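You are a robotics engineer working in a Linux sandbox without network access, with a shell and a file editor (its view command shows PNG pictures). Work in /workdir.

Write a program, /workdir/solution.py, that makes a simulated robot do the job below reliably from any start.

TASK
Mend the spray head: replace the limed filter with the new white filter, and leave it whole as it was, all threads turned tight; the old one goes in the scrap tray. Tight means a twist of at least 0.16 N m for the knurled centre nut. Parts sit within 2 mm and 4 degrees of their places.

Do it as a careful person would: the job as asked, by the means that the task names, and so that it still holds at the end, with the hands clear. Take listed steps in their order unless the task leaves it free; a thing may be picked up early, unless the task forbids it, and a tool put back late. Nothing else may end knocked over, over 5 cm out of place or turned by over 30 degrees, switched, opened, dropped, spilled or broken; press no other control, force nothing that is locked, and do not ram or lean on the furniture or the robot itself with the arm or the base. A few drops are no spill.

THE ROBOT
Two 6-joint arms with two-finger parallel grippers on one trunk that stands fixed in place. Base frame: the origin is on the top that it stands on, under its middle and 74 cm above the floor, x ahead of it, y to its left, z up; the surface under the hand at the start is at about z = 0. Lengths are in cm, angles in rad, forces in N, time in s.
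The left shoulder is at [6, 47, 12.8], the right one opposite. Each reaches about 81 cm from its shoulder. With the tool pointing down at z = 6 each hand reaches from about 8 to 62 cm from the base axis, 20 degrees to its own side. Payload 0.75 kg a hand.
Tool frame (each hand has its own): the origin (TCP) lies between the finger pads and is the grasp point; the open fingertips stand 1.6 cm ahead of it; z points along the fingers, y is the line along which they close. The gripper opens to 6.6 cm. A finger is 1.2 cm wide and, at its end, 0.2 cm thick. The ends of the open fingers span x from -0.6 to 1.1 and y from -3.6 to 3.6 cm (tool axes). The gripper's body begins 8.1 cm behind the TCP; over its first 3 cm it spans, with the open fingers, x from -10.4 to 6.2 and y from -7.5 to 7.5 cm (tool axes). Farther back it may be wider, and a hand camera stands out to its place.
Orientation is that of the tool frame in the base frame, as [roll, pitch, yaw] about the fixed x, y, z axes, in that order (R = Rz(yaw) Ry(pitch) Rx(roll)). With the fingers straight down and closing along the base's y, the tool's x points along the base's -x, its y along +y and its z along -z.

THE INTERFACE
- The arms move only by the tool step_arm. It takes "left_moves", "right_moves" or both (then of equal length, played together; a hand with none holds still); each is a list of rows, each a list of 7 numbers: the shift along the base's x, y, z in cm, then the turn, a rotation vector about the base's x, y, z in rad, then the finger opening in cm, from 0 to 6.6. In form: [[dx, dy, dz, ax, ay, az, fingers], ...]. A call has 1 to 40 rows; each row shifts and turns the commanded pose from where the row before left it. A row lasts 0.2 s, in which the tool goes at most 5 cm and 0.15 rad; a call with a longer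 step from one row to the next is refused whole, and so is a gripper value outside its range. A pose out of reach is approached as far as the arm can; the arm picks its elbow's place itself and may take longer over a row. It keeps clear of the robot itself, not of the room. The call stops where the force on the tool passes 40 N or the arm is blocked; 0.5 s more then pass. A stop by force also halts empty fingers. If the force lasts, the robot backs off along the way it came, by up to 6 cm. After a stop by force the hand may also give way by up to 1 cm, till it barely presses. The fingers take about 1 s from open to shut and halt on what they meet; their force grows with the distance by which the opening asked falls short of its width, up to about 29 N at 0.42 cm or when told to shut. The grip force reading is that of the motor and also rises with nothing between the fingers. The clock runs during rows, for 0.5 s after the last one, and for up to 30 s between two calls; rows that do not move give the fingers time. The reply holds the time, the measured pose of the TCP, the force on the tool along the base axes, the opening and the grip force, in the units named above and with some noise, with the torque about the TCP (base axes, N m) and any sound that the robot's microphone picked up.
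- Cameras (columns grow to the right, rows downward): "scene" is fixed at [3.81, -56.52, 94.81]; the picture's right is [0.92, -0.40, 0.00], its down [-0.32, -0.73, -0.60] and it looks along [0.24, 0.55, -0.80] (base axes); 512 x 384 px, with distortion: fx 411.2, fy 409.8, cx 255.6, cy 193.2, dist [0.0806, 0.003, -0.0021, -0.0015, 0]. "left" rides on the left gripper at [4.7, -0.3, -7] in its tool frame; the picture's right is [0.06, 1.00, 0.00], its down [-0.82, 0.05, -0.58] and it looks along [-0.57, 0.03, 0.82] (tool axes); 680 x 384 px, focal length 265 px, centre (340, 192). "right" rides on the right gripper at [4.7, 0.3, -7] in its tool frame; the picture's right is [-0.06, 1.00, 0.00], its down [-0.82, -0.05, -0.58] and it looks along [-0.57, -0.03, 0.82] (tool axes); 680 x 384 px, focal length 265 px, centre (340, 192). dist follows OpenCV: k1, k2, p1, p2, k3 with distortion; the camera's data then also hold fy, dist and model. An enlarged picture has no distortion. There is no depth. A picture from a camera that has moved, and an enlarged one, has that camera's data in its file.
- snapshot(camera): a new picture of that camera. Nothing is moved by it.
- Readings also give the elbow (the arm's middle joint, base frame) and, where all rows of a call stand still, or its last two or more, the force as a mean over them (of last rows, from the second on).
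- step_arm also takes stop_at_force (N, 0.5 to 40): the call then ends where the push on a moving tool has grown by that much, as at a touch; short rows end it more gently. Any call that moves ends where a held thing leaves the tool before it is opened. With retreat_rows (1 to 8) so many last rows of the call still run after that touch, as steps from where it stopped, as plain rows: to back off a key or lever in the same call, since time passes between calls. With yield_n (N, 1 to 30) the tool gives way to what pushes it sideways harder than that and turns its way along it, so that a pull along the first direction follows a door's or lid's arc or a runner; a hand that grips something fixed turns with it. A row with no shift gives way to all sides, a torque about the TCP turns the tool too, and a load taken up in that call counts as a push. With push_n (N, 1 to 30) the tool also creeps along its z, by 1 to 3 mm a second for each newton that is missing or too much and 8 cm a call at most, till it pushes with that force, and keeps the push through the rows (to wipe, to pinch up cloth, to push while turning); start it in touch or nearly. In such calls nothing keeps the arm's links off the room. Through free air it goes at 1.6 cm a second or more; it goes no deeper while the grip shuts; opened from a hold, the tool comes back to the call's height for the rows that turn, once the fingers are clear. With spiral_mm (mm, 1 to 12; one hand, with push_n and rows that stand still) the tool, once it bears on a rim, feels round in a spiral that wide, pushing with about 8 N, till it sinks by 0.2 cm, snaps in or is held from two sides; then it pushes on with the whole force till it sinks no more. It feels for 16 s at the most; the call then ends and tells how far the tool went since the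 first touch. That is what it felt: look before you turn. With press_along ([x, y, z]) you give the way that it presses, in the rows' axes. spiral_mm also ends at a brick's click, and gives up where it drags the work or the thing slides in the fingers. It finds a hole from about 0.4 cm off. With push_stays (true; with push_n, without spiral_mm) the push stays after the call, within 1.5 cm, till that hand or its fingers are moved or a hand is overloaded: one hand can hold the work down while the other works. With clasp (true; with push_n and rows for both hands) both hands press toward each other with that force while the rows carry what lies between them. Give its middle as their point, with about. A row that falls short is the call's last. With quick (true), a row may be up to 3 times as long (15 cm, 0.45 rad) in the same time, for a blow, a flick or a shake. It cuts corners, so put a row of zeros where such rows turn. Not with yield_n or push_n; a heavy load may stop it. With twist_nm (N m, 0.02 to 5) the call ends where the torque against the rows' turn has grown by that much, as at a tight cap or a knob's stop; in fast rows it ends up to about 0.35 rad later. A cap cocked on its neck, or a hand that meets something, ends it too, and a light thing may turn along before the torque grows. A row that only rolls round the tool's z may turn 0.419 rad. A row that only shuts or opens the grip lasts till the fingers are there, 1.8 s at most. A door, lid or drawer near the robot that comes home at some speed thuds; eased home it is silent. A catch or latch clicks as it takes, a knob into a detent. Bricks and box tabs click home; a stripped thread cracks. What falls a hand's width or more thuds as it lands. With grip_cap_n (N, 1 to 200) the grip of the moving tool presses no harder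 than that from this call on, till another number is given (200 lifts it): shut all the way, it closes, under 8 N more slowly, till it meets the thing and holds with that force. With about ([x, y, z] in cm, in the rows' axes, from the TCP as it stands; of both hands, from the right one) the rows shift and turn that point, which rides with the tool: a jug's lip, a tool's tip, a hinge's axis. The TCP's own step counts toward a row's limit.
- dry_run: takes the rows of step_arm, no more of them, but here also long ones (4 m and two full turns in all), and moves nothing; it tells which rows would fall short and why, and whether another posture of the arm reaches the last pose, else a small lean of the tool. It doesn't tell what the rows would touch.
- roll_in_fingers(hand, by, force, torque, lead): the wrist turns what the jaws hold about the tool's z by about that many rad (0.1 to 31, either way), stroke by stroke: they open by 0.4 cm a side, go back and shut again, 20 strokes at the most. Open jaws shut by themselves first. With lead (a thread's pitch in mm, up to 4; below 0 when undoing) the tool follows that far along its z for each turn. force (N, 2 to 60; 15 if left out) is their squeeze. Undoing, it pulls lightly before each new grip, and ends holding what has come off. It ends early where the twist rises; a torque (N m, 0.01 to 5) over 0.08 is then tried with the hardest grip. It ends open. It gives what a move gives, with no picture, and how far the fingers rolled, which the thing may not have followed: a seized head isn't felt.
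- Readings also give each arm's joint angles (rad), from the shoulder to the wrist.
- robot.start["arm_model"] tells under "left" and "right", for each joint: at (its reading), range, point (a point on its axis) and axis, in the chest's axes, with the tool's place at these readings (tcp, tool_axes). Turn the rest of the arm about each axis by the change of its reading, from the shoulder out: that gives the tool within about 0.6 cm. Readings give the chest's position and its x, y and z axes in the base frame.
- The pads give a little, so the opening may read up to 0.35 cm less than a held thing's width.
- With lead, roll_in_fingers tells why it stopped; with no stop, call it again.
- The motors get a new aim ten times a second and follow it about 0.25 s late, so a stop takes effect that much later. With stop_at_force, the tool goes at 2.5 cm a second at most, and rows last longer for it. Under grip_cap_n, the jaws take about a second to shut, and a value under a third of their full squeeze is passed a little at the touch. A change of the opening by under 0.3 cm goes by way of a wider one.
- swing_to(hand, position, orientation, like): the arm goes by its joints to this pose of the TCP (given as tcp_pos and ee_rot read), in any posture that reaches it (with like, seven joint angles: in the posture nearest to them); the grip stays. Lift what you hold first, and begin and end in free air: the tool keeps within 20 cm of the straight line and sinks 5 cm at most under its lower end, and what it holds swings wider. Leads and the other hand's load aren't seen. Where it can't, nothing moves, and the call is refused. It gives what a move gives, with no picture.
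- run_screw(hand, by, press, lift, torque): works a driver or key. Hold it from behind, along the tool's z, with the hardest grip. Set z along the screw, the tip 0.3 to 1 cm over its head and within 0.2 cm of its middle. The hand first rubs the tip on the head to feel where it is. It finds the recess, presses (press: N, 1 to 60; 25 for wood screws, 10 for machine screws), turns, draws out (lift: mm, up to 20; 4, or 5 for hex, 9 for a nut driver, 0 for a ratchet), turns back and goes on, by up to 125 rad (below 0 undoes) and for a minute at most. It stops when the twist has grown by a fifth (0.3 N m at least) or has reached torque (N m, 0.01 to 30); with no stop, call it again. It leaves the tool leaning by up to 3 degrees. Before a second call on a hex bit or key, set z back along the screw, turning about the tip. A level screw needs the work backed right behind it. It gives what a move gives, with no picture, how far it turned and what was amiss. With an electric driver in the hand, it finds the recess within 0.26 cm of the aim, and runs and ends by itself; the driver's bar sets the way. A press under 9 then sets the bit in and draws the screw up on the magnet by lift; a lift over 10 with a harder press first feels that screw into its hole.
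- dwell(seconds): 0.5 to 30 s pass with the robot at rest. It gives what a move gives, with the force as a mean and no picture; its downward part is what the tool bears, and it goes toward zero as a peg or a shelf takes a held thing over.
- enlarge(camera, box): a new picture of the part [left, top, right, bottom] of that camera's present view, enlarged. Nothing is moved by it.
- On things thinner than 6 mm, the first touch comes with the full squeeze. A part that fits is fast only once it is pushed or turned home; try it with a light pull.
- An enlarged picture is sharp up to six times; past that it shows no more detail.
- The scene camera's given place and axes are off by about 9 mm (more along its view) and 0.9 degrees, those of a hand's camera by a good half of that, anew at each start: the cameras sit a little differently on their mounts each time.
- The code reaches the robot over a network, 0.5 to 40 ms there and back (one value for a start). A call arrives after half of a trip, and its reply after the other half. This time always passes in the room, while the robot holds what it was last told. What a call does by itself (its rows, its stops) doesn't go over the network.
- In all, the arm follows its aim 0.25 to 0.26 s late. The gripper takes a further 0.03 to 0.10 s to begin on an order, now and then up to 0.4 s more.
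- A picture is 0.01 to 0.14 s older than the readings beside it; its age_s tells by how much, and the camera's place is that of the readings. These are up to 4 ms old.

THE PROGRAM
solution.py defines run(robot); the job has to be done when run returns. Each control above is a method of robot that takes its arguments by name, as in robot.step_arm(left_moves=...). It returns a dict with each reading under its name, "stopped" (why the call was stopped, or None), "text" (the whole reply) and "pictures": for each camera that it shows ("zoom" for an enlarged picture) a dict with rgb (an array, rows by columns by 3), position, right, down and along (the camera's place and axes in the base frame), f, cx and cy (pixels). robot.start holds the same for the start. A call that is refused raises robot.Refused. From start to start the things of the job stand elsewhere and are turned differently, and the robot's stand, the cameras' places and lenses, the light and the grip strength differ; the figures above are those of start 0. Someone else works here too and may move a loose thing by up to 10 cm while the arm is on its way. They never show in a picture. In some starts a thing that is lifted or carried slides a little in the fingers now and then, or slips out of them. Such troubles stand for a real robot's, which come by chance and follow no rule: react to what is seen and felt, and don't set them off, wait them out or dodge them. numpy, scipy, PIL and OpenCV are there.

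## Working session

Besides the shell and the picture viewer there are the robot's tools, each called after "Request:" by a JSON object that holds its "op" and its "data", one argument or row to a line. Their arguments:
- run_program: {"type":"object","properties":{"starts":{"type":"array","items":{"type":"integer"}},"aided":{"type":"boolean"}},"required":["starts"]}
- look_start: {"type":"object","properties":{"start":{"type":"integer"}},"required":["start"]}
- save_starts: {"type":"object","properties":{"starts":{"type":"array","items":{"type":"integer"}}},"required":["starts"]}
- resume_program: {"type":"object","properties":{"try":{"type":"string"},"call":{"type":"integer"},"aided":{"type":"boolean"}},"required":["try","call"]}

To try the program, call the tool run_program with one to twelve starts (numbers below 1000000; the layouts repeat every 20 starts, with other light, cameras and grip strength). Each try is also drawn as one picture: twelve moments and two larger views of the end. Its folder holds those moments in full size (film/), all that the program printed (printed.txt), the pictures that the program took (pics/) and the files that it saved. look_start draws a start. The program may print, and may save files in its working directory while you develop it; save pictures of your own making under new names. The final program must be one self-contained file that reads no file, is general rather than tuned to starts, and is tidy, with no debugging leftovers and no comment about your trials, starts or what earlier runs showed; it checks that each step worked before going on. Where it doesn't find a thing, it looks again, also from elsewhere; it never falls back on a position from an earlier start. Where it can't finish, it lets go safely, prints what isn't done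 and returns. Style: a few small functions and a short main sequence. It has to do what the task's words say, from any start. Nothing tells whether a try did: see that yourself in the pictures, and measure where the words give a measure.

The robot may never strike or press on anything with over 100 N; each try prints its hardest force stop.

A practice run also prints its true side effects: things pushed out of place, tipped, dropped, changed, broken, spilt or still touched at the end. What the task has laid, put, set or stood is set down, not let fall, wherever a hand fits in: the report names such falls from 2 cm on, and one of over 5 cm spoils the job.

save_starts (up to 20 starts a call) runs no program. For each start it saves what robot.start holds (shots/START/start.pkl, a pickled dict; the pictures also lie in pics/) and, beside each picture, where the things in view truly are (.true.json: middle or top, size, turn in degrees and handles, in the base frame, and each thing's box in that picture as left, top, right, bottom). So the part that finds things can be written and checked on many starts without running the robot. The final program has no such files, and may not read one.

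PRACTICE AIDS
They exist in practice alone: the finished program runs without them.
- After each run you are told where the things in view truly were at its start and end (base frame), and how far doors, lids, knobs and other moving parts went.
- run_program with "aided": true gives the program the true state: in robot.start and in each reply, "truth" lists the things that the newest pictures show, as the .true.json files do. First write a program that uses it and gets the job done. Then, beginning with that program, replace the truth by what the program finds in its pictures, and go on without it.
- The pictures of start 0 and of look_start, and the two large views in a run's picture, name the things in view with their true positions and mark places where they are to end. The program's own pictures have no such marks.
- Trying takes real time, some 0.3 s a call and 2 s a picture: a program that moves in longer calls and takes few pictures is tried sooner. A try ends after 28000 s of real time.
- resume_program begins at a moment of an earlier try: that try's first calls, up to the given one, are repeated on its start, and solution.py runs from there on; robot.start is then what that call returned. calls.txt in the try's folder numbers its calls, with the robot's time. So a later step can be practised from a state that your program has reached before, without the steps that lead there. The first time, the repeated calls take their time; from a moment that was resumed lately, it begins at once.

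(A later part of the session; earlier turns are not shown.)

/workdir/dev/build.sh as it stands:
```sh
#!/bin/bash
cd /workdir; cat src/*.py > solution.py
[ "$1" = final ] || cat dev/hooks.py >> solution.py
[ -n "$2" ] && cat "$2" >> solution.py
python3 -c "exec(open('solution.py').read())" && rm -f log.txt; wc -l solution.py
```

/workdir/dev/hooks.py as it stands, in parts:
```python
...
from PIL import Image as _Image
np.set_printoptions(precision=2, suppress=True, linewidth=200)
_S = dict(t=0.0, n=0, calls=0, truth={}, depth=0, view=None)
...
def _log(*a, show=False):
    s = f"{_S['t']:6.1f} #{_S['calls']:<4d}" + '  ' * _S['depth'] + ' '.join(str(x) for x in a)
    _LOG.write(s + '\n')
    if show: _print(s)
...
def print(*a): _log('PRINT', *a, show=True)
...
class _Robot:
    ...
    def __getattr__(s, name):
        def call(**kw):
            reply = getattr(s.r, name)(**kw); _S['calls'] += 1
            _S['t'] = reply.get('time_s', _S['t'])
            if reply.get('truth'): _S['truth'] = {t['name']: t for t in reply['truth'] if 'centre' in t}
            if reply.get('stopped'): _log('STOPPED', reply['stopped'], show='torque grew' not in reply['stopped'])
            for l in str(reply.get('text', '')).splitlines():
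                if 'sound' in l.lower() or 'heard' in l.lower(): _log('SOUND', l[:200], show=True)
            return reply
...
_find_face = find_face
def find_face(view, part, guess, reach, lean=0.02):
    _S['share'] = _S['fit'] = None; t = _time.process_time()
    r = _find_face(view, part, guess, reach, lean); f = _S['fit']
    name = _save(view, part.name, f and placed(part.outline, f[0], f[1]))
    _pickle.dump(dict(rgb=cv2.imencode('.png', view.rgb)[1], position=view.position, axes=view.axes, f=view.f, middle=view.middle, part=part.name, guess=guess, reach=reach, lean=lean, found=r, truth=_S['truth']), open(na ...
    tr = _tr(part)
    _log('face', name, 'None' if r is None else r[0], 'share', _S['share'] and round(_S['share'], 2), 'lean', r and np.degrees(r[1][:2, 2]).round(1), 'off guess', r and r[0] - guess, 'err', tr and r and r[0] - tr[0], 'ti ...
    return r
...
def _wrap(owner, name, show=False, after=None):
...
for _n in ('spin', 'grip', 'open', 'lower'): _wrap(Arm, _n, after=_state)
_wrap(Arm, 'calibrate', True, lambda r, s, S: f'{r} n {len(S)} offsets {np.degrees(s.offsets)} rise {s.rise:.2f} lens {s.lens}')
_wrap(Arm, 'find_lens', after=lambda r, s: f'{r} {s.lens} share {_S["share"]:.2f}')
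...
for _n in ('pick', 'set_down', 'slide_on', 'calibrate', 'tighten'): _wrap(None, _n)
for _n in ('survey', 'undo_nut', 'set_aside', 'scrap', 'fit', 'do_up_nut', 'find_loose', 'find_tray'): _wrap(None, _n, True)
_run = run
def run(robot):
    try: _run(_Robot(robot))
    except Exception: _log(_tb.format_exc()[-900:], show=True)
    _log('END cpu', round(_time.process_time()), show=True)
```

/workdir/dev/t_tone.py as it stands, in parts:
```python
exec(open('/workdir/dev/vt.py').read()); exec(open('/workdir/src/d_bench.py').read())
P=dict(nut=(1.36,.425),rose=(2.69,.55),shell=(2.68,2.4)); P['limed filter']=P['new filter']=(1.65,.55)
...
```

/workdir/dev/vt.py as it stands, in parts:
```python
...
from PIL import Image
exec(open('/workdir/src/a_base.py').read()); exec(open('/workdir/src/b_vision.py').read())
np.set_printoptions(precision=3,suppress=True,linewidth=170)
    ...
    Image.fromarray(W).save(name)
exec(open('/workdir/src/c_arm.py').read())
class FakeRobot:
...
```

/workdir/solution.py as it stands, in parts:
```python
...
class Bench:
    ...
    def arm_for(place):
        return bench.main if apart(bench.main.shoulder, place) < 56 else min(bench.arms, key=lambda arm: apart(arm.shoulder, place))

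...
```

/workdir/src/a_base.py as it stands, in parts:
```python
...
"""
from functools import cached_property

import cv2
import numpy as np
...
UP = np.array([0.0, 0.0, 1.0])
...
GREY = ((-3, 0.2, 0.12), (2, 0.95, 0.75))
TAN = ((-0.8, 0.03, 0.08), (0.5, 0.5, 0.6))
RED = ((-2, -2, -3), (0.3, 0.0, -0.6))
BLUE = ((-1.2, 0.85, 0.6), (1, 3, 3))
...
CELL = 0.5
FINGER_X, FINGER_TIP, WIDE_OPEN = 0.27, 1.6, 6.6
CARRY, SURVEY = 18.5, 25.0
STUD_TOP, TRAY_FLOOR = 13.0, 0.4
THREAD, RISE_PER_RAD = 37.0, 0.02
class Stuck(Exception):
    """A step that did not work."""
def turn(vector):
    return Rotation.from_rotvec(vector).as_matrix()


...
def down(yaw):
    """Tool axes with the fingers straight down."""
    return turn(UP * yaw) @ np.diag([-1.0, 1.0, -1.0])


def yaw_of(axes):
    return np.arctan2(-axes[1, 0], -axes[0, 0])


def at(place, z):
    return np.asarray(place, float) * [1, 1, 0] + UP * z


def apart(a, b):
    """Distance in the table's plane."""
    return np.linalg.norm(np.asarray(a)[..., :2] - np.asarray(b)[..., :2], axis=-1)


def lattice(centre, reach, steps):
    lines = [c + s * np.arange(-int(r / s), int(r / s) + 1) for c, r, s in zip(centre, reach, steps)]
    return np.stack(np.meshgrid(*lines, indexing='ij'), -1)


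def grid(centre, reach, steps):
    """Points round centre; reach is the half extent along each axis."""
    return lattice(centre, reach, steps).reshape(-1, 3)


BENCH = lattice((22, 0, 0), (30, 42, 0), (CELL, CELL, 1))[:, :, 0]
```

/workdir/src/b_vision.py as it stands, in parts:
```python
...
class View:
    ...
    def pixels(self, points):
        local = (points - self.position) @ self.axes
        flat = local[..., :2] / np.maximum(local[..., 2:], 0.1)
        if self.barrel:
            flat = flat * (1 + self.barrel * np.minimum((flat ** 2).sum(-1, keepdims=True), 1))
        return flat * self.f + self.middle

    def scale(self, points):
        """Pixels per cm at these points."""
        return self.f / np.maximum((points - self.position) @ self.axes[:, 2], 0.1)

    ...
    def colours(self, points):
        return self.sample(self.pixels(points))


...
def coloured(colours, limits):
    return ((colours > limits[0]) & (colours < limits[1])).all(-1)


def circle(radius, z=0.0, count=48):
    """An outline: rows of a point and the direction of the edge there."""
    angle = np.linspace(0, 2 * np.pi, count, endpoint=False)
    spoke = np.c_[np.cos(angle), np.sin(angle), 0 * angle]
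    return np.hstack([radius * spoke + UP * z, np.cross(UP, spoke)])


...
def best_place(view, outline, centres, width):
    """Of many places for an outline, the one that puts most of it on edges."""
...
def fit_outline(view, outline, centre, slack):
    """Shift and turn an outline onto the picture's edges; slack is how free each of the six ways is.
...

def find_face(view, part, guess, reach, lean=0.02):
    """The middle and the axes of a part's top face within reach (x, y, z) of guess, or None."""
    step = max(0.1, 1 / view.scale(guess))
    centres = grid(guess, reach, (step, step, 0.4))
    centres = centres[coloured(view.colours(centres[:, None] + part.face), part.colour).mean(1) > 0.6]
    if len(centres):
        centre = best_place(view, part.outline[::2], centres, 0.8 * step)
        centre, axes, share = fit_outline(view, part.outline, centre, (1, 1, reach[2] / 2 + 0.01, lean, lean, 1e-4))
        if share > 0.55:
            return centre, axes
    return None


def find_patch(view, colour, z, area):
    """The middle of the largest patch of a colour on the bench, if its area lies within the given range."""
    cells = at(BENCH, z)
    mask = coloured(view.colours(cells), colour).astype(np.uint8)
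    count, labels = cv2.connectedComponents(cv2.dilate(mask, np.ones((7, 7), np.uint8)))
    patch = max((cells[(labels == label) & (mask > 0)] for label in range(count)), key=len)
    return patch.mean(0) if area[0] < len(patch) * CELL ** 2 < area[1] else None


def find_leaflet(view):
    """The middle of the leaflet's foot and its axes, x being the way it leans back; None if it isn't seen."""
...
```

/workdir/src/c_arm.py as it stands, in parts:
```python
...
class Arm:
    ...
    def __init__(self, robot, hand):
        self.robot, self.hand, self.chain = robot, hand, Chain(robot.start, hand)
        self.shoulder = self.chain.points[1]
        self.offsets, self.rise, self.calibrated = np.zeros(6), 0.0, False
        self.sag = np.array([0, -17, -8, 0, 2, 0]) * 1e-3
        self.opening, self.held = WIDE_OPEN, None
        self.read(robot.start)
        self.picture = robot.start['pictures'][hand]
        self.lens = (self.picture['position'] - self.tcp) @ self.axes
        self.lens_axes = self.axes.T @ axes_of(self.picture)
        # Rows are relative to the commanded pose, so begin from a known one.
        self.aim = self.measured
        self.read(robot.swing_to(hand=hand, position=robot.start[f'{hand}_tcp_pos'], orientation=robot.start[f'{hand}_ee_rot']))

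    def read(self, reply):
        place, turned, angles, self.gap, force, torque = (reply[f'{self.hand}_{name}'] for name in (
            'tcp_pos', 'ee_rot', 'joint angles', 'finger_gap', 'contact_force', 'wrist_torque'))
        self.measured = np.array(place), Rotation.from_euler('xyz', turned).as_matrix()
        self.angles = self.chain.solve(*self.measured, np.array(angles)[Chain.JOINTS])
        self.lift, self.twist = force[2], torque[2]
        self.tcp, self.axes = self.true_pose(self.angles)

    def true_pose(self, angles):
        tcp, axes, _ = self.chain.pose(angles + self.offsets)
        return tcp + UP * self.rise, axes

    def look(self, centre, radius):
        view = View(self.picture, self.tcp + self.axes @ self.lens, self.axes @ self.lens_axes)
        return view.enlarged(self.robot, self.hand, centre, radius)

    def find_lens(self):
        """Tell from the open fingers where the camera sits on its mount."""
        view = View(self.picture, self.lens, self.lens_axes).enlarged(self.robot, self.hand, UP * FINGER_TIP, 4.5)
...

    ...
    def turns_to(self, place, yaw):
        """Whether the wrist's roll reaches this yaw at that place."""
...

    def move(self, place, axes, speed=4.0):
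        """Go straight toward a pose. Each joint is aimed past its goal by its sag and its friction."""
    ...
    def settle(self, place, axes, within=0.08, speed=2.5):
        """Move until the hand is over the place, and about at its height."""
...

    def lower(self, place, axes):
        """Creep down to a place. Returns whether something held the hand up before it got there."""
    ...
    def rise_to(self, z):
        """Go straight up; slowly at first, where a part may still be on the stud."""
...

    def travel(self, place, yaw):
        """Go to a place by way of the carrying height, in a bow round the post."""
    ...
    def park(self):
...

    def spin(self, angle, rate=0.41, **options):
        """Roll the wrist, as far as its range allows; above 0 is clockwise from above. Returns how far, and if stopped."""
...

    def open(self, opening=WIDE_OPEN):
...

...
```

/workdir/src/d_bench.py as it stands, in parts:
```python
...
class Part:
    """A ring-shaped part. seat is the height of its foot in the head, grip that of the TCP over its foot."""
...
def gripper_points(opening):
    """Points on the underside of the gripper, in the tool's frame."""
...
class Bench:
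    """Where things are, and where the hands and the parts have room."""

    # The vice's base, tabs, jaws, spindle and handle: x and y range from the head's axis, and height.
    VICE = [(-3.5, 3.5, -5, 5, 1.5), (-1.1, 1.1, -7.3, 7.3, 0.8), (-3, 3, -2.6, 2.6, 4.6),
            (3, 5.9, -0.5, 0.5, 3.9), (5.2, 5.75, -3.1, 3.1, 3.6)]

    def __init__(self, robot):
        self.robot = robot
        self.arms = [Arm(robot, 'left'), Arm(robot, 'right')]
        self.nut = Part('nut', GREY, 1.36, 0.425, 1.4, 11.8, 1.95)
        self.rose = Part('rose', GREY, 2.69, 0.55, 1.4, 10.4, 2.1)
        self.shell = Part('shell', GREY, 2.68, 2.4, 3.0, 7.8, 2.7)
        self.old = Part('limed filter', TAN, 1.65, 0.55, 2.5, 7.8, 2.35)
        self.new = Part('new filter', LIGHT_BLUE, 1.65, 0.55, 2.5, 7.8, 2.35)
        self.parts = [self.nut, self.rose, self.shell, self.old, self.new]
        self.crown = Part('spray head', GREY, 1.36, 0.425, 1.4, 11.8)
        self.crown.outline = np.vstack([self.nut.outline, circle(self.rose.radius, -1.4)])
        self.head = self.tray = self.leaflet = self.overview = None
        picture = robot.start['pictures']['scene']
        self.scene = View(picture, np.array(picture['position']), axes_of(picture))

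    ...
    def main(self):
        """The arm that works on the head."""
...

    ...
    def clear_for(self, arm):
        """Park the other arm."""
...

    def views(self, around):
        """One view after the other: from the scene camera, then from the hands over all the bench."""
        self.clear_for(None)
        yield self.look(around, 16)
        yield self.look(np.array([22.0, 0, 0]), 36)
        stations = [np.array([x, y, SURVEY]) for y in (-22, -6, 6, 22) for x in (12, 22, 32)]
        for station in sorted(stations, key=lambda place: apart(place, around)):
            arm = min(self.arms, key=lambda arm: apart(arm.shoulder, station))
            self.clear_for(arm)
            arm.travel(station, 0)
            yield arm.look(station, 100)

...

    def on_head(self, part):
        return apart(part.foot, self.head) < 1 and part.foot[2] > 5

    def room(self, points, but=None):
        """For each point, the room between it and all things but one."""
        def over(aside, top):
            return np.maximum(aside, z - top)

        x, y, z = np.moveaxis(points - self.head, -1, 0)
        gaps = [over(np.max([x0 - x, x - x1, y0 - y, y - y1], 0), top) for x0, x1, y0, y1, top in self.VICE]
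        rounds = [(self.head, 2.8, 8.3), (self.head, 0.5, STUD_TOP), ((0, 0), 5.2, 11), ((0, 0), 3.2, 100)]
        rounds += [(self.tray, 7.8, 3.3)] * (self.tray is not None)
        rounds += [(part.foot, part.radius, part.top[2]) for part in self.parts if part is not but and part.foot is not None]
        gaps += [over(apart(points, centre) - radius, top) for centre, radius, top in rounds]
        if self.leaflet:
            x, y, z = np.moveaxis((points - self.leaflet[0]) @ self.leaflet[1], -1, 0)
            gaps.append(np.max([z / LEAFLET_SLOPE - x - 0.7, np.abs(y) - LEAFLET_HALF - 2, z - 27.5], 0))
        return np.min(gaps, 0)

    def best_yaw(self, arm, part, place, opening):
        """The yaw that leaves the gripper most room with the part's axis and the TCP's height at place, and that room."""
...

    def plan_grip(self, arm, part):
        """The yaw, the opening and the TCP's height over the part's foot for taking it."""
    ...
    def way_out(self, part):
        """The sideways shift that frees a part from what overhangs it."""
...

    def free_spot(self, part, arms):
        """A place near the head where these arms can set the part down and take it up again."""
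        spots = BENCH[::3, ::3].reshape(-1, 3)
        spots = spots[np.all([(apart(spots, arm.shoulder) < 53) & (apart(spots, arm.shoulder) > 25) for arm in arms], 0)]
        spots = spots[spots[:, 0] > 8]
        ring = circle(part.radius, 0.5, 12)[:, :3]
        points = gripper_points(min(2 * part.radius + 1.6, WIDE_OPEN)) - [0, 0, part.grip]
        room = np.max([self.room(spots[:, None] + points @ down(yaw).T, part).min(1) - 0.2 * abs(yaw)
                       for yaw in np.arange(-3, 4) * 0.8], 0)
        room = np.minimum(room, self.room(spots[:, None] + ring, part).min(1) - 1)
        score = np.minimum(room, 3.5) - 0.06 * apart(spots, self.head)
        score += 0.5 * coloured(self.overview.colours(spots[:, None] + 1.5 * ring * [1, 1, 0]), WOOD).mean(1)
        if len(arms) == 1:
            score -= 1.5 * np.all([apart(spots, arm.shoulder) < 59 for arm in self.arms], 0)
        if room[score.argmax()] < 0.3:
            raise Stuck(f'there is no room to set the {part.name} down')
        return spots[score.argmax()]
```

```bash
cd /workdir; python3 - <<'E'
s=open('src/a_base.py').read()
s=s.replace("TAN = ((-0.8, 0.03, 0.08), (0.5, 0.5, 0.6))","DARK_GREY = ((-3, 0.2, 0.12), (-0.35, 0.95, 0.75))\nTAN = ((-0.8, 0.03, 0.08), (0.5, 0.33, 0.5))")
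s=s.replace("BENCH = lattice((22, 0, 0), (30, 42, 0), (CELL, CELL, 1))[:, :, 0]","BENCH = lattice((22, 0, 0), (30, 50, 0), (CELL, CELL, 1))[:, :, 0]")
open('src/a_base.py','w').write(s)

s=open('src/b_vision.py').read()
a=s.index("def find_face"); b=s.index("def find_patch")
s=s[:a]+'''def find_face(view, part, guess, reach, lean=0.02, decoys=()):
    """The middle and the axes of a part's top face within reach (x, y, z) of guess and off the decoys, or None."""
    step = max(0.1, 1 / view.scale(guess), reach[0] / 150)
    centres = grid(guess, reach, (step, step, 0.4))
    centres = centres[coloured(view.colours(centres[:, None] + part.face), part.colour).mean(1) > 0.6]
    for decoy in decoys:
        centres = centres[apart(view.pixels(centres), view.pixels(decoy)) > 1.3 * view.scale(decoy)]
    if len(centres):
        centre = best_place(view, part.outline[::2], centres, 0.8 * step)
        centre, axes, share = fit_outline(view, part.outline, centre, (1, 1, reach[2] / 2 + 0.01, lean, lean, 1e-4))
        if share > 0.55:
            return centre, axes
    return None


'''+s[b:]
open('src/b_vision.py','w').write(s)

s=open('src/c_arm.py').read()
s=s.replace("""        # Rows are relative to the commanded pose, so begin from a known one.
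        self.aim = self.measured
        self.read(robot.swing_to(hand=hand, position=robot.start[f'{hand}_tcp_pos'], orientation=robot.start[f'{hand}_ee_rot']))
""","""        self.reset_aim()
""")
s=s.replace("""    def true_pose(self""",'''    def reset_aim(self):
        """Rows are relative to the commanded pose: set that to a known one. Only in free air."""
        self.aim = self.measured
        turned = Rotation.from_matrix(self.aim[1]).as_euler('xyz')
        self.read(self.robot.swing_to(hand=self.hand, position=self.aim[0].tolist(), orientation=turned.tolist()))

    def true_pose(self''')
open('src/c_arm.py','w').write(s)

s=open('src/d_bench.py').read()
s=s.replace("Part('rose', GREY,","Part('rose', DARK_GREY,")
s=s.replace("""            (3, 5.9, -0.5, 0.5, 3.9), (5.2, 5.75, -3.1, 3.1, 3.6)]
""","""            (3, 5.9, -0.5, 0.5, 3.9), (5.2, 5.75, -3.1, 3.1, 3.6)]
    SCREWS = np.array([(0, -6.19, 0.8), (0, 6.19, 0.8)])
""")
a=s.index("    def views(self"); b=s.index("    def on_head")
s=s[:a]+'''    def arm_for(self, place):
        return self.main if apart(self.main.shoulder, place) < 56 else min(self.arms, key=lambda arm: apart(arm.shoulder, place))

    def hover(self, place, z=CARRY):
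        """Bring a hand over a place, and return its arm."""
        arm = self.arm_for(place)
        self.clear_for(arm)
        arm.opening = WIDE_OPEN
        arm.travel(at(place, z), 0)
        return arm

    def views(self, around):
        """One view after the other: from the scene camera, then from the hands over all the bench."""
        for centre, radius in ((at(around, 0), 16), (np.array([22.0, 0, 0]), 40)):
            self.clear_for(None)
            yield self.look(centre, radius)
        stations = [np.array([x, y, 0]) for y in (-38, -22, -6, 6, 22, 38) for x in (12, 22, 32)]
        for station in sorted(stations, key=lambda place: apart(place, around)):
            yield self.hover(station, SURVEY).look(station, 100)

    def decoys(self, part):
        """The middles of the round things that could be taken for a part on the table."""
        others = [other.top for other in self.parts if other is not part and other.foot is not None]
        return [*others, self.head + UP * 8, *(self.head + self.SCREWS)]

'''+s[b:]
s=s.replace("""        rounds += [(self.tray, 7.8, 3.3)] * (self.tray is not None)
""","")
s=s.replace("""        if self.leaflet:
""","""        if self.tray is not None:
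            gaps.append(over(np.abs(apart(points, self.tray) - 6.3) - 1.5, 3.3))
        if self.leaflet:
""")
s=s.replace("spots = spots[spots[:, 0] > 8]","spots = spots[(spots[:, 0] > 8) & (apart(spots, self.tray) > 8)]")
open('src/d_bench.py','w').write(s)
E
cat > src/e_job.py <<'E'


# ---------------------------------------------------------------- finding things

def sight(arm, part, reach, depth=0.8, decoys=()):
    """Look at a part with the hand's camera and note where it is. Returns how far it leans."""
    view = arm.look(part.top, part.radius + reach + 0.6)
    found = find_face(view, part, part.top, (reach, reach, depth), 0.04, decoys)
    if found is None:
        raise Stuck(f'the {part.name} is not where it was')
    part.foot = found[0] - UP * part.height
    return np.hypot(*found[1][:2, 2])


def calibrate(bench, arm, part, z):
    """Look at a part, whose top is at height z, from several poses, and calibrate the arm by that."""
    screw = Part('screw', GREY, 0.48, 0, 0.8)
    marks = list(bench.SCREWS) * (part is bench.crown)
    yaw = 0 if marks else bench.plan_grip(arm, part)[0]
    sightings = []
    for height, swing in ((24, 0), (20, 1.0), (20, -1.0), (17.5 if marks else 12, 0)):
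        if swing and not (arm.turns_to(part.foot, yaw + swing) and bench.room(
                at(part.foot, height) + gripper_points(WIDE_OPEN) @ down(yaw + swing).T, part).min() > 1):
            swing = 0
        arm.move(at(part.foot, height), down(yaw + swing))
        view = arm.look(part.top, 4.5)
        found = find_face(view, part, part.top, (2, 2, 1.2), lean=0.06)
        if found is None:
            raise Stuck(f'the {part.name} is not where it was')
        part.foot = found[0] - UP * part.height
        sightings.append((arm.angles, (found[0] - arm.tcp) @ arm.axes, UP * z))
        for mark in marks * (not swing):
            found = find_face(view, screw, at(part.foot, 0) + mark, (2, 2, 0))
            if found is not None:
                sightings.append((arm.angles, (found[0] - arm.tcp) @ arm.axes, mark))
    part.foot = at(arm.calibrate(sightings), z - part.height)


def find_colour(bench, name, colour, z, area, around):
    for view in bench.views(around):
        found = find_patch(view, colour, z, area)
        if found is not None:
            return at(found, 0)
    raise Stuck(f'the {name} is nowhere to be seen')


def find_head(bench):
    """Find the spray head, and calibrate the nearer arm and the scene camera on it."""
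    crown = bench.crown
    crown.foot = at(find_colour(bench, 'vice', BLUE, 2.5, (20, 250), np.array([24.0, 8, 0])), crown.seat)
    bench.clear_for(None)
    in_scene = find_face(bench.look(crown.top, 11), crown, crown.top, (7, 7, 0))
    if in_scene is not None:
        crown.foot = at(in_scene[0], crown.seat)
    bench.arms.sort(key=lambda arm: apart(arm.shoulder, crown.foot) - 6 * (arm.hand == 'left'))
    bench.main.travel(at(crown.foot, SURVEY), 0)
    sight(bench.main, crown, 5, 1.2)
    bench.head = at(crown.foot, 0)
    calibrate(bench, bench.main, crown, crown.seat + crown.height)
    bench.head = at(crown.foot, 0)
    if in_scene is not None:
        bench.scene.position += at(bench.head - in_scene[0], 0)
    for part in bench.parts[:4]:
        part.foot = at(bench.head, part.seat)


def find_on_table(bench, view, part):
    found = find_face(view, part, np.array([22, 0, part.height]), (28, 50, 0), decoys=bench.decoys(part))
    return found and at(found[0], 0)


def locate(bench, part):
    """Find a part anew: on the stud if it was last known near it, or else anywhere on the table."""
    around = bench.head if part.foot is None else part.foot
    arm = bench.hover(around)
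    if apart(around, bench.head) < 6:
        top = at(bench.head, part.seat + part.height + 1.2)
        found = find_face(bench.hover(bench.head).look(top, 5), part, top, (0.9, 0.9, 1.7), lean=0.1)
        if found is not None:
            part.foot = found[0] - UP * part.height
            return
    for view in chain([arm.look(at(around, 0), 100)], bench.views(around)):
        place = find_on_table(bench, view, part)
        if place is not None:
            found = find_face(bench.hover(place).look(place, 7), part, place + UP * part.height, (4, 4, 0.8), 0.04, bench.decoys(part))
            if found is not None:
                part.foot = found[0] - UP * part.height
                return
    raise Stuck(f'the {part.name} is nowhere to be seen')


def find_tray(bench):
    bench.tray = find_colour(bench, 'scrap tray', RED, 1.5, (70, 220), bench.head if bench.tray is None else bench.tray)


def survey(bench):
    for arm in bench.arms:
        arm.park()
        if not arm.find_lens():
            arm.move(arm.tcp - [5, 0, 0], down(0.5))
            if not arm.find_lens():
                raise Stuck(f'the {arm.hand} camera does not show its fingers')
    bench.overview = bench.look(np.array([26.0, 6, 0]), 38)
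    find_head(bench)
    bench.leaflet = find_leaflet(bench.overview)
    tray = find_patch(bench.overview, RED, 1.5, (70, 220))
    if tray is None:
        find_tray(bench)
    else:
        bench.tray = at(tray, 0)
    bench.new.foot = find_on_table(bench, bench.overview, bench.new)
    if bench.new.foot is None:
        locate(bench, bench.new)


# ---------------------------------------------------------------- moving parts

def pick(bench, arm, part):
    """Take a part from the head or the table and lift it clear."""
    bench.clear_for(arm)
    arm.opening = WIDE_OPEN
    arm.travel(part.foot, bench.plan_grip(arm, part)[0])
    if not bench.on_head(part):
        sight(arm, part, 4, 0.4, bench.decoys(part))
        if not arm.calibrated:
            calibrate(bench, arm, part, part.height)
    yaw, opening, grip = bench.plan_grip(arm, part)
    axes = down(yaw)
    if not bench.on_head(part):
        arm.travel(part.foot, yaw)
        arm.opening = opening
        arm.move(at(part.foot, 11) - FINGER_X * axes[:, 0], axes, 2.5)
        sight(arm, part, 1.5)
    arm.opening = opening
    inset = axes[:, 0] * (0.05 if part is bench.nut else FINGER_X)
    arm.settle(part.top + UP * 3 - inset, axes, 0.25)
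    sight(arm, part, 1)
    arm.settle(part.top + UP * 2 - inset, axes, 0.12)
    if arm.lower(part.foot + UP * grip - inset, axes) and arm.tcp[2] > part.foot[2] + grip + 0.4:
        raise Stuck(f'the fingers met something on their way to the {part.name}')
    arm.grip(part)
    shift = bench.way_out(part)
    if shift.any():
        arm.move(arm.tcp + shift + UP * 0.25, axes, 0.4)
    arm.rise_to(CARRY)


def in_hand(arm):
    """The held part's foot and its axis, in the tool's frame."""
    part = arm.held
    guess = arm.tcp + arm.axes @ [FINGER_X, 0, part.grip - part.height]
    found = find_face(arm.look(guess, part.radius + 1.3), part, guess, (0.8, 0.8, 1.2), lean=0.1)
    if found is None:
        raise Stuck(f'the {part.name} sits badly in the fingers')
    axis = found[1][:, 2]
    return (found[0] - part.height * axis - arm.tcp) @ arm.axes, axis @ arm.axes


def upright(arm, yaw):
    """Tool axes that hold the part upright, and the TCP's place from the part's foot."""
    foot, axis = in_hand(arm)
    lean = np.arctan2(axis[0], -axis[2])
    axes = down(yaw) @ turn([0, np.clip(lean - np.clip(lean, -0.02, 0.02), -0.3, 0.3), 0])
    return axes, -axes @ foot


def set_down(bench, arm, place):
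    """Stand the held part at a place and let go."""
    part = arm.held
    opening = min(2 * part.radius + 1, WIDE_OPEN)
    yaw = bench.best_yaw(arm, part, place + UP * part.grip, opening)[0]
    arm.travel(place, yaw)
    try:
        axes, offset = upright(arm, yaw)
    except Stuck:
        axes, offset = down(yaw), UP * (part.grip + 0.5)
    arm.move(place + offset + UP * 7, axes, 2.5)
    arm.settle(place + offset + UP * 1.6, axes, 0.4)
    arm.lower(place + offset - UP * 1.5, axes)
    if arm.tcp[2] > place[2] + offset[2] + 1.2:
        raise Stuck(f'something is in the way of the {part.name}')
    part.foot = at(arm.tcp - offset, place[2])
    arm.open(opening)
    arm.rise_to(CARRY)


def slide_on(bench, arm, depth):
    """Bring the held part down over the stud until its foot is at this height."""
    part, yaw = arm.held, yaw_of(arm.axes)
    axes, offset = upright(arm, yaw)
    arm.settle(at(bench.head, STUD_TOP + 1.5) + offset, axes, 0.15)
    arm.settle(at(bench.head, STUD_TOP + 0.5) + offset, axes, 0.07)
    nudges = [np.zeros(3)] * 2 + [nudge for size in (0.15, 0.3) for nudge in circle(size, count=6)[[0, 3, 1, 4, 2, 5], :3]]
    for attempt, nudge in enumerate(nudges):
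        if attempt:
            arm.settle(at(bench.head, arm.tcp[2] - offset[2] + 0.6) + nudge + offset, axes, 0.07)
        arm.lower(at(bench.head, depth - 0.35) + nudge + offset, axes)
        if arm.tcp[2] - offset[2] > depth + 0.25:
            axes, offset = upright(arm, yaw)
        if arm.tcp[2] - offset[2] < depth + 0.25:
            return
    raise Stuck(f'the {part.name} does not go on')


def fetch(bench, part, goal):
    """Get a part into a hand that reaches the goal, by way of a place between the arms if need be. Returns that arm."""
    first, last = bench.arm_for(part.foot), bench.arm_for(goal)
    if first is not last and (bench.on_head(part) or apart(last.shoulder, part.foot) > 56):
        pick(bench, first, part)
        set_down(bench, first, bench.free_spot(part, bench.arms))
    pick(bench, last, part)
    return last


def set_aside(bench, part):
    if bench.on_head(part):
        pick(bench, bench.main, part)
        set_down(bench, bench.main, bench.free_spot(part, [bench.main]))


def scrap(bench, part):
    arm = fetch(bench, part, bench.tray)
    arm.travel(bench.tray, 0)
    tray = find_patch(arm.look(bench.tray, 100), RED, 1.5, (70, 220))
    if tray is None:
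        raise Stuck('the scrap tray is not where it was')
    bench.tray = at(tray, 0)
    set_down(bench, arm, at(tray, TRAY_FLOOR))
    sight(arm, part, 2)


def fit(bench, part):
    arm = fetch(bench, part, bench.head)
    arm.travel(bench.head, 0)
    slide_on(bench, arm, part.seat)
    part.foot = at(bench.head, part.seat)
    arm.open(2 * part.radius + 1.2)
    arm.move(at(bench.head, STUD_TOP + 3), down(0), 1.5)
    lean = sight(arm, part, 0.6)
    if apart(part.foot, bench.head) > 0.3 or part.foot[2] > part.seat + 0.3 or lean > 0.06:
        raise Stuck(f'the {part.name} does not sit right')
    part.foot = at(bench.head, part.seat)


# ---------------------------------------------------------------- the nut

def approach_nut(bench):
    arm, nut = bench.hover(bench.head), bench.nut
    nut.foot = at(bench.head, np.clip(nut.foot[2], nut.seat, nut.seat + RISE_PER_RAD * THREAD))
    arm.opening = 4.2
    arm.settle(nut.top + UP * 2, down(0), 0.15)
    arm.lower(nut.foot + UP * (nut.grip + 0.15), down(0))
    return arm


def regrip(arm, nut, way):
    """Let go of the nut, wind the wrist back for a stroke this way, and grip again."""
    if arm.held:
        arm.open(3.8)
    arm.spin(-way * 7)
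    height = np.clip(nut.foot[2], nut.seat + 0.05, nut.seat + RISE_PER_RAD * THREAD)
    arm.settle(at(nut.foot, height + nut.grip), down(yaw_of(arm.axes)), 0.1)
    arm.grip(nut)


def stroke(arm, nut, angle, **options):
    """Turn the held nut and keep count of its height. Returns whether the twist stopped it."""
    turned, stopped = arm.spin(angle, **options)
    nut.foot[2] -= RISE_PER_RAD * turned
    return stopped


def undo(bench, nut):
    if not bench.on_head(nut):
        return
    arm = approach_nut(bench)
    for _ in range(12):
        regrip(arm, nut, -1)
        stroke(arm, nut, -7)
        if nut.foot[2] > nut.seat + RISE_PER_RAD * (THREAD + 1):
            height = arm.tcp[2]
            arm.move(arm.tcp + UP * 0.7, arm.axes, 0.3)
            if arm.tcp[2] > height + 0.4:
                arm.rise_to(CARRY)
                set_down(bench, arm, bench.free_spot(nut, [arm]))
                return
    raise Stuck('the nut does not come off')


def do_up(bench, nut):
    if bench.on_head(nut):
        arm = approach_nut(bench)
        regrip(arm, nut, 1)
    else:
        arm = fetch(bench, nut, bench.head)
        arm.travel(bench.head, 0)
        arm.spin(-7)
        slide_on(bench, arm, nut.seat + RISE_PER_RAD * THREAD)
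        nut.foot = at(bench.head, nut.seat + RISE_PER_RAD * THREAD)
    for _ in range(11):
        if stroke(arm, nut, 7, twist_nm=0.13):
            break
        regrip(arm, nut, 1)
    tighten(arm, nut)


def tighten(arm, nut):
    for _ in range(30):
        if arm.angles[5] * arm.chain.roll_sense > arm.ROLL_LIMIT - 0.1:
            regrip(arm, nut, 1)
        stroke(arm, nut, 0.12, rate=0.06)
        if abs(arm.twist) > 0.32:
            arm.open(4.2)
            arm.rise_to(CARRY)
            return
    raise Stuck('the nut does not get tight')


# ---------------------------------------------------------------- the job

def let_go(bench):
    """Leave both hands empty and raised."""
    for arm in bench.arms:
        if arm.held is bench.nut and apart(arm.tcp, bench.head) < 1 and arm.tcp[2] < STUD_TOP + 2:
            arm.open(4.2)
        arm.rise_to(CARRY)
        arm.reset_aim()
        if arm.held:
            set_down(bench, arm, bench.free_spot(arm.held, [arm]))


def persist(bench, step, part):
    """Do a step; after a mishap, look for the part and begin the step again."""
    for attempt in range(6):
        try:
            if attempt:
                let_go(bench)
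                locate(bench, part)
            return step(bench, part)
        except Stuck as trouble:
            print(f'{trouble}.')
    raise Stuck(f'the {part.name}')


def run(robot):
    bench = Bench(robot)
    survey(bench)
    for step, part in ((undo, bench.nut), (set_aside, bench.rose), (set_aside, bench.shell), (scrap, bench.old),
                       (fit, bench.new), (fit, bench.shell), (fit, bench.rose), (do_up, bench.nut)):
        persist(bench, step, part)
    bench.clear_for(None)
E
python3 - <<'E'
s=open('/workdir/src/a_base.py').read()
s=s.replace("from functools import cached_property\n","from functools import cached_property\nfrom itertools import chain\n")
open('/workdir/src/a_base.py','w').write(s)
s=open('/workdir/dev/hooks.py').read()
s=s.replace("def find_face(view, part, guess, reach, lean=0.02):","def find_face(view, part, guess, reach, lean=0.02, decoys=()):").replace("_find_face(view, part, guess, reach, lean);","_find_face(view, part, guess, reach, lean, decoys);")
s=s.replace("for _n in ('survey', 'undo_nut', 'set_aside', 'scrap', 'fit', 'do_up_nut', 'find_loose', 'find_tray'): _wrap(None, _n, True)","for _n in ('survey', 'undo', 'set_aside', 'scrap', 'fit', 'do_up', 'locate', 'find_tray', 'let_go'): _wrap(None, _n)")
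s=s.replace("_wrap(Arm, 'calibrate', True,","_wrap(Arm, 'calibrate', False,")
s=s.replace("""            if reply.get('truth'): _S['truth'] = {t['name']: t for t in reply['truth'] if 'centre' in t}
""","""            if reply.get('truth') and name in ('enlarge', 'snapshot'):
                _S['truth'] = {t['name']: t for t in reply['truth'] if 'centre' in t}
                for k, t in _S['truth'].items():
                    o = _S.setdefault('seen', {}).get(k); _S['seen'][k] = t
                    if o and (np.linalg.norm(np.subtract(o['centre'], t['centre'])) > 0.5 or abs(o.get('tilt', 0) - t.get('tilt', 0)) > 3): _log('TRUTH', k, o['centre'], '->', t['centre'], 'tilt', t.get('tilt'), 'yaw', t.get('yaw'))
""")
s=s.replace("_tb.format_exc()[-900:]","_tb.format_exc()[-300:]")
s=s.replace("np.set_printoptions(precision=2, suppress=True, linewidth=200)","np.set_printoptions(precision=2, suppress=True, linewidth=200, legacy='1.25')")
open('/workdir/dev/hooks.py','w').write(s)
E
dev/build.sh dev
```

```text
1076 solution.py
```

Request:
{"op": "run_program", "data": {
  "starts": [0,1,2,3,5,6,7,8],
  "aided": true
}}

```text
start 0: the program ran to its end; ended at 404 s after 316 calls; force stops 0; side effects: none; picture: runs/022_start0/film.png
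truly, at the start (base frame, cm): white filter middle [30.4, 3.5, 1.3], turned -171.0 degrees; chrome shell middle [30.8, 19.0, 9.3], turned -90.0 degrees; spray rose middle [30.8, 19.0, 11.1], turned -90.0 degrees; knurled centre nut middle [30.8, 19.0, 12.5], turned -90.0 degrees; scrap tray top [21.0, -8.6, 0.4], turned -115.0 degrees; leaflet middle [59.9, 22.5, 13.3], turned -83.0 degrees
truly, at the end (base frame, cm): chrome shell middle [30.8, 19.0, 9.3], turned -63.0 degrees; spray rose middle [30.8, 18.9, 11.1], turned -93.0 degrees; knurled centre nut middle [30.8, 19.0, 12.5], turned 89.0 degrees; limed filter middle [21.3, -9.1, 1.7], turned -90.0 degrees; scrap tray top [21.0, -8.6, 0.4], turned -115.0 degrees; leaflet middle [59.9, 22.5, 13.3], turned -83.0 degrees
 404.4 #316 END cpu 19

start 1: the program ran to its end; ended at 640 s after 461 calls; force stops 0; side effects: none; picture: runs/022_start1/film.png
truly, at the start (base frame, cm): white filter middle [26.0, 3.1, 1.3], turned -175.0 degrees; chrome shell middle [20.8, -1.0, 9.3], turned -90.0 degrees; spray rose middle [20.8, -1.0, 11.1], turned -90.0 degrees; knurled centre nut middle [20.8, -1.0, 12.5], turned -90.0 degrees; scrap tray top [15.4, -26.9, 0.4], turned -101.0 degrees; leaflet middle [39.3, 8.7, 13.3], turned -91.0 degrees; scrap tray middle [15.4, -26.9, 1.5], turned -101.0 degrees
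truly, at the end (base frame, cm): white filter middle [26.0, 3.1, 1.3], turned -175.0 degrees; chrome shell middle [11.6, 12.5, 1.5], turned -89.0 degrees; spray rose middle [11.6, 12.5, 3.3], turned -89.0 degrees; knurled centre nut middle [20.4, 12.8, 0.7], turned -61.0 degrees; limed filter middle [20.8, -1.0, 9.1], turned -90.0 degrees; scrap tray top [15.4, -26.9, 0.4], turned -101.0 degrees; descaler carton middle [51.8, 56.0, 3.0], turned -85.0 degrees; scrap tray middle [15.4, -26.9, 1.5], turned -101.0 degrees; leaflet middle [46.1, 7.8, 13.3], turned -90.0 degrees
 166.8 #123 PRINT the shell is not where it was.
 259.7 #193 PRINT the shell is nowhere to be seen.
 354.5 #261 PRINT the shell is nowhere to be seen.
 451.7 #329 PRINT the shell is nowhere to be seen.
 545.7 #395 PRINT the shell is nowhere to be seen.
 640.0 #461 PRINT the shell is nowhere to be seen.
 640.0 #461  "solution.py", line 1074, in run
    try: _run(_Robot(robot))
         ~~~~^^^^^^^^^^^^^^^
  File "solution.py", line 990, in run
    persist(bench, step, part)
    ~~~~~~~^^^^^^^^^^^^^^^^^^^
  File "solution.py", line 982, in persist
    raise Stuck(f'the {part.name}')
<run_path>.Stuck: the shell

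 640.0 #461 END cpu 127

start 2: the program ran to its end; ended at 735 s after 587 calls; force stops 0; side effects: none; picture: runs/022_start2/film.png
truly, at the start (base frame, cm): white filter middle [22.2, -10.2, 1.3], turned 72.0 degrees; chrome shell middle [20.8, 4.0, 9.3], turned -90.0 degrees; spray rose middle [20.8, 4.0, 11.1], turned -90.0 degrees; knurled centre nut middle [20.8, 4.0, 12.5], turned -90.0 degrees; scrap tray top [8.2, -14.7, 0.4], turned 114.0 degrees; leaflet middle [48.0, -2.1, 13.3], turned -100.0 degrees; scrap tray middle [8.2, -14.7, 1.5], turned 114.0 degrees
truly, at the end (base frame, cm): white filter middle [20.8, 4.0, 9.1], turned 74.0 degrees; chrome shell middle [20.3, 17.4, 1.5], turned -90.0 degrees; spray rose middle [20.5, 19.4, 3.7], turned -90.0 degrees; knurled centre nut middle [10.0, 13.5, 0.7], turned -63.0 degrees; limed filter middle [7.8, -14.5, 1.7], turned -91.0 degrees; scrap tray top [8.2, -14.7, 0.4], turned 114.0 degrees; descaler carton middle [51.8, 61.0, 3.0], turned -85.0 degrees; scrap tray middle [8.2, -14.7, 1.5], turned 114.0 degrees; leaflet middle [48.0, -2.1, 13.3], turned -100.0 degrees
 127.8 #88  PRINT something is in the way of the rose.
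 191.1 #142 PRINT the shell is not where it was.
 269.2 #205 PRINT the shell is nowhere to be seen.
 344.6 #263 PRINT the shell is nowhere to be seen.
 501.9 #408 PRINT the shell is not where it was.
 515.6 #418 PRINT the shell is not where it was.
 583.3 #471 PRINT the shell is nowhere to be seen.
 598.8 #482 PRINT the shell is not where it was.
 664.1 #533 PRINT the shell is nowhere to be seen.
 735.0 #587 PRINT the shell is nowhere to be seen.
 735.0 #587  "solution.py", line 1074, in run
    try: _run(_Robot(robot))
         ~~~~^^^^^^^^^^^^^^^
  File "solution.py", line 990, in run
    persist(bench, step, part)
    ~~~~~~~^^^^^^^^^^^^^^^^^^^
  File "solution.py", line 982, in persist
    raise Stuck(f'the {part.name}')
<run_path>.Stuck: the shell

 735.0 #587 END cpu 142

start 3: the program ran to its end; ended at 560 s after 422 calls; force stops 0; side effects: none; picture: runs/022_start3/film.png
truly, at the start (base frame, cm): white filter middle [11.1, 3.9, 1.3], turned -155.0 degrees; chrome shell middle [20.8, 4.0, 9.3], turned -90.0 degrees; spray rose middle [20.8, 4.0, 11.1], turned -90.0 degrees; knurled centre nut middle [20.8, 4.0, 12.5], turned -90.0 degrees; scrap tray top [21.1, -19.4, 0.4], turned 19.0 degrees; leaflet middle [41.6, 3.9, 13.3], turned -90.0 degrees; scrap tray middle [21.1, -19.4, 1.5], turned 19.0 degrees
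truly, at the end (base frame, cm): white filter middle [11.1, 3.9, 1.3], turned -155.0 degrees; chrome shell middle [11.3, 15.8, 1.5], turned -91.0 degrees; spray rose middle [11.3, 15.8, 3.3], turned -91.0 degrees; knurled centre nut middle [20.1, 17.3, 0.7], turned -76.0 degrees; limed filter middle [20.8, 4.0, 9.1], turned -90.0 degrees; scrap tray top [21.1, -19.4, 0.4], turned 19.0 degrees; scrap tray middle [21.1, -19.4, 1.5], turned 19.0 degrees; descaler carton middle [51.8, 61.0, 3.0], turned -85.0 degrees
 151.7 #105 PRINT the shell is not where it was.
 232.0 #170 PRINT the shell is nowhere to be seen.
 312.2 #232 PRINT the shell is nowhere to be seen.
 395.2 #296 PRINT the shell is nowhere to be seen.
 476.2 #358 PRINT the shell is nowhere to be seen.
 560.3 #422 PRINT the shell is nowhere to be seen.
 560.3 #422  "solution.py", line 1074, in run
    try: _run(_Robot(robot))
         ~~~~^^^^^^^^^^^^^^^
  File "solution.py", line 990, in run
    persist(bench, step, part)
    ~~~~~~~^^^^^^^^^^^^^^^^^^^
  File "solution.py", line 982, in persist
    raise Stuck(f'the {part.name}')
<run_path>.Stuck: the shell

 560.3 #422 END cpu 124

start 5: the program ran to its end; ended at 509 s after 431 calls; force stops 0; side effects: none; picture: runs/022_start5/film.png
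truly, at the start (base frame, cm): white filter middle [23.0, -16.5, 1.3], turned 166.0 degrees; chrome shell middle [20.8, 4.0, 9.3], turned -90.0 degrees; spray rose middle [20.8, 4.0, 11.1], turned -90.0 degrees; knurled centre nut middle [20.8, 4.0, 12.5], turned -90.0 degrees; scrap tray top [18.1, -28.8, 0.4], turned -88.0 degrees; descaler carton middle [51.8, 61.0, 3.0], turned -85.0 degrees; scrap tray middle [18.1, -28.8, 1.5], turned -88.0 degrees; leaflet middle [44.1, -8.4, 13.3], turned -98.0 degrees
truly, at the end (base frame, cm): chrome shell middle [20.7, 4.0, 9.3], turned -83.0 degrees; spray rose middle [20.7, 4.0, 11.1], turned -92.0 degrees; knurled centre nut middle [20.8, 4.0, 12.5], turned 170.0 degrees; limed filter middle [18.3, -29.3, 1.7], turned -70.0 degrees; scrap tray top [18.1, -28.8, 0.4], turned -88.0 degrees; scrap tray middle [18.1, -28.8, 1.5], turned -88.0 degrees; descaler carton middle [51.8, 61.0, 3.0], turned -85.0 degrees
 214.4 #170 PRINT the limed filter is not where it was.
 509.1 #431 END cpu 24

start 6: the program ran to its end; ended at 462 s after 366 calls; force stops 0; side effects: none; picture: runs/022_start6/film.png
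truly, at the start (base frame, cm): white filter middle [16.3, 8.1, 1.3], turned 126.0 degrees; chrome shell middle [25.8, 19.0, 9.3], turned -90.0 degrees; spray rose middle [25.8, 19.0, 11.1], turned -90.0 degrees; knurled centre nut middle [25.8, 19.0, 12.5], turned -90.0 degrees; scrap tray top [18.4, -8.0, 0.4], turned -75.0 degrees; leaflet middle [51.3, 27.7, 13.3], turned -84.0 degrees
truly, at the end (base frame, cm): chrome shell middle [25.8, 19.0, 9.3], turned -66.0 degrees; spray rose middle [25.8, 18.9, 11.1], turned -87.0 degrees; knurled centre nut middle [25.8, 19.0, 12.5], turned 143.0 degrees; limed filter middle [18.4, -8.1, 1.7], turned -91.0 degrees; scrap tray top [18.4, -7.9, 0.4], turned -75.0 degrees; leaflet middle [51.3, 27.7, 13.3], turned -84.0 degrees
 104.8 #65        SOUND heard: thud
 104.8 #65  PRINT the nut is not in the fingers.
 105.8 #66      STOPPED stopped in row 2 (left hand): the held thing left the tool; the commanded pose is now the measured one
 105.8 #66  PRINT the left arm was stopped on its way.
 282.1 #224 PRINT the shell is not where it was.
 461.9 #366 END cpu 24

start 7: the program ran to its end; ended at 492 s after 396 calls; force stops 0; side effects: none; picture: runs/022_start7/film.png
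truly, at the start (base frame, cm): white filter middle [3.3, -12.5, 1.3], turned -73.0 degrees; chrome shell middle [15.8, 14.0, 9.3], turned -90.0 degrees; spray rose middle [15.8, 14.0, 11.1], turned -90.0 degrees; knurled centre nut middle [15.8, 14.0, 12.5], turned -90.0 degrees; scrap tray top [19.5, -17.0, 0.4], turned -86.0 degrees; leaflet middle [38.7, 15.3, 13.3], turned -107.0 degrees; scrap tray middle [19.5, -17.0, 1.5], turned -86.0 degrees
truly, at the end (base frame, cm): chrome shell middle [15.8, 13.9, 9.3], turned -93.0 degrees; spray rose middle [15.8, 13.9, 11.1], turned -100.0 degrees; knurled centre nut middle [15.8, 14.0, 12.5], turned 83.0 degrees; limed filter middle [19.2, -16.8, 1.7], turned -102.0 degrees; scrap tray top [19.5, -17.0, 0.4], turned -86.0 degrees; leaflet middle [38.7, 15.3, 13.3], turned -107.0 degrees; descaler carton middle [46.8, 71.0, 3.0], turned -85.0 degrees; scrap tray middle [19.5, -17.0, 1.5], turned -86.0 degrees
 317.7 #254 PRINT the shell is not where it was.
 492.1 #396 END cpu 24

start 8: the program ran to its end; ended at 483 s after 392 calls; force stops 0; side effects: none; picture: runs/022_start8/film.png
truly, at the start (base frame, cm): white filter middle [33.8, 17.1, 1.3], turned -125.0 degrees; chrome shell middle [30.8, 4.0, 9.3], turned -90.0 degrees; spray rose middle [30.8, 4.0, 11.1], turned -90.0 degrees; knurled centre nut middle [30.8, 4.0, 12.5], turned -90.0 degrees; scrap tray top [26.9, -19.3, 0.4], turned -112.0 degrees; scrap tray middle [26.9, -19.3, 1.5], turned -112.0 degrees; leaflet middle [53.7, 3.0, 13.3], turned -95.0 degrees
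truly, at the end (base frame, cm): white filter middle [30.7, 4.0, 9.1], turned -153.0 degrees; chrome shell middle [30.8, 4.0, 9.3], turned -98.0 degrees; spray rose middle [30.8, 4.0, 11.1], turned -91.0 degrees; knurled centre nut middle [30.8, 4.0, 12.5], turned -138.0 degrees; limed filter middle [26.9, -19.0, 1.7], turned -142.0 degrees; scrap tray top [26.9, -19.3, 0.4], turned -112.0 degrees; scrap tray middle [26.9, -19.3, 1.5], turned -112.0 degrees; descaler carton middle [61.8, 61.0, 3.0], turned -85.0 degrees
 482.5 #392 END cpu 21
```

```bash
cd /workdir; for s in 0 1 2 3 5 6 7 8; do echo "== $s"; grep -E "TRUTH|PRINT|SOUND" runs/022_start$s/log.txt | awk '{ if ($0 ~ /TRUTH/ && $0 ~ /(leaflet|tray|carton)/) print; else if ($0 ~ /TRUTH/ && $0 !~ /tilt [0-3] /) print }' | cut -c1-150|head -8; done; sed -n '/> set_aside rose/,/> set_aside shell/p' runs/022_start3/log.txt | cut -c1-170 | grep -v "  move"
```

```text
== 0
== 1
 239.3 #175   TRUTH leaflet [39.3, 8.7, 13.3] -> [43.3, 8.0, 13.3] tilt 0 yaw -90.0
 430.2 #311   TRUTH leaflet [43.4, 8.0, 13.3] -> [45.9, 7.8, 13.3] tilt 0 yaw -90.0
== 2
 134.2 #93        TRUTH spray rose [20.6, 19.5, 17.5] -> [20.7, 19.6, 19.0] tilt 4 yaw -90.0
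== 3
== 5
 103.5 #69        TRUTH knurled centre nut [20.8, 4.0, 12.5] -> [29.0, 15.4, 16.7] tilt 5 yaw -75.0
== 6
== 7
== 8
 123.5 #80  > set_aside rose
 123.5 #80    > pick left rose
 123.5 #80        best_yaw left rose [21.1   4.04 12.5 ] 6.6 (0.0, 0.6199999999999997)
 123.5 #80      plan_grip left rose (0.0, 6.6, 2.1)
 124.9 #81        best_yaw left rose [21.1   4.04 12.5 ] 6.6 (0.0, 0.6199999999999997)
 124.9 #81      plan_grip left rose (0.0, 6.6, 2.1)
 125.9 #83      TRUTH knurled centre nut [20.4, 17.3, 17.7] -> [20.1, 17.3, 0.7] tilt 0 yaw -76.0
 125.9 #83      face v018_rose [21.12  4.03 11.62] share 0.88 lean [-0. -0.] off guess [ 0.01 -0.01 -0.18] err [ 0.32  0.03 -0.18] tilt 0 cpu 0.2
 129.3 #86      lower left [21.39  4.03 12.32] -> False tcp [21.43  4.07 12.32] tilt [ 0.  -0.3] Fz 3.4 Tz 0.03 gap 6.58 q6 1.25
 130.7 #87      grip left rose -> None tcp [21.45  4.11 12.27] tilt [ 0.1 -0.2] Fz 0.9 Tz 0.04 gap 5.38 q6 1.24
 130.7 #87      way_out rose [0. 0. 0.]
 133.4 #89    free_spot rose [11.5 16.   0. ]
 133.4 #89    > set_down left [11.5 16.   0. ]
 133.4 #89      best_yaw left rose [11.5 16.   2.1] 6.38 (0.0, 4.383293029436768)
 135.9 #91        TRUTH chrome shell [20.8, 4.0, 9.3] -> [10.9, 15.7, 16.0] tilt 0 yaw -90.0
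 135.9 #91        TRUTH spray rose [20.8, 4.0, 11.1] -> [10.9, 15.7, 17.8] tilt 0 yaw -90.0
 135.9 #91        face v019_rose [11.29 15.81 18.39] share 1.0 lean [0.7 0.2] off guess [-0.13 -0.01  0.22] err [ 0.39  0.11 -0.11] tilt 0 cpu 0.2
 135.9 #91      in_hand left (array([ 0.42, -0.01,  1.88]), array([-0.01, -0.  , -1.  ]))
 144.4 #99      lower left [11.92 16.01  0.38] -> True tcp [11.94 15.88  1.62] tilt [-0.  -0.5] Fz 27.2 Tz 0.08 gap 5.3 q6 1.40
 145.3 #100     open left 6.38 -> None tcp [11.92 15.53  1.68] tilt [ 0.2 -1.4] Fz 25.8 Tz 0.08 gap 6.16 q6 1.40
 149.2 #102 > set_aside shell
```

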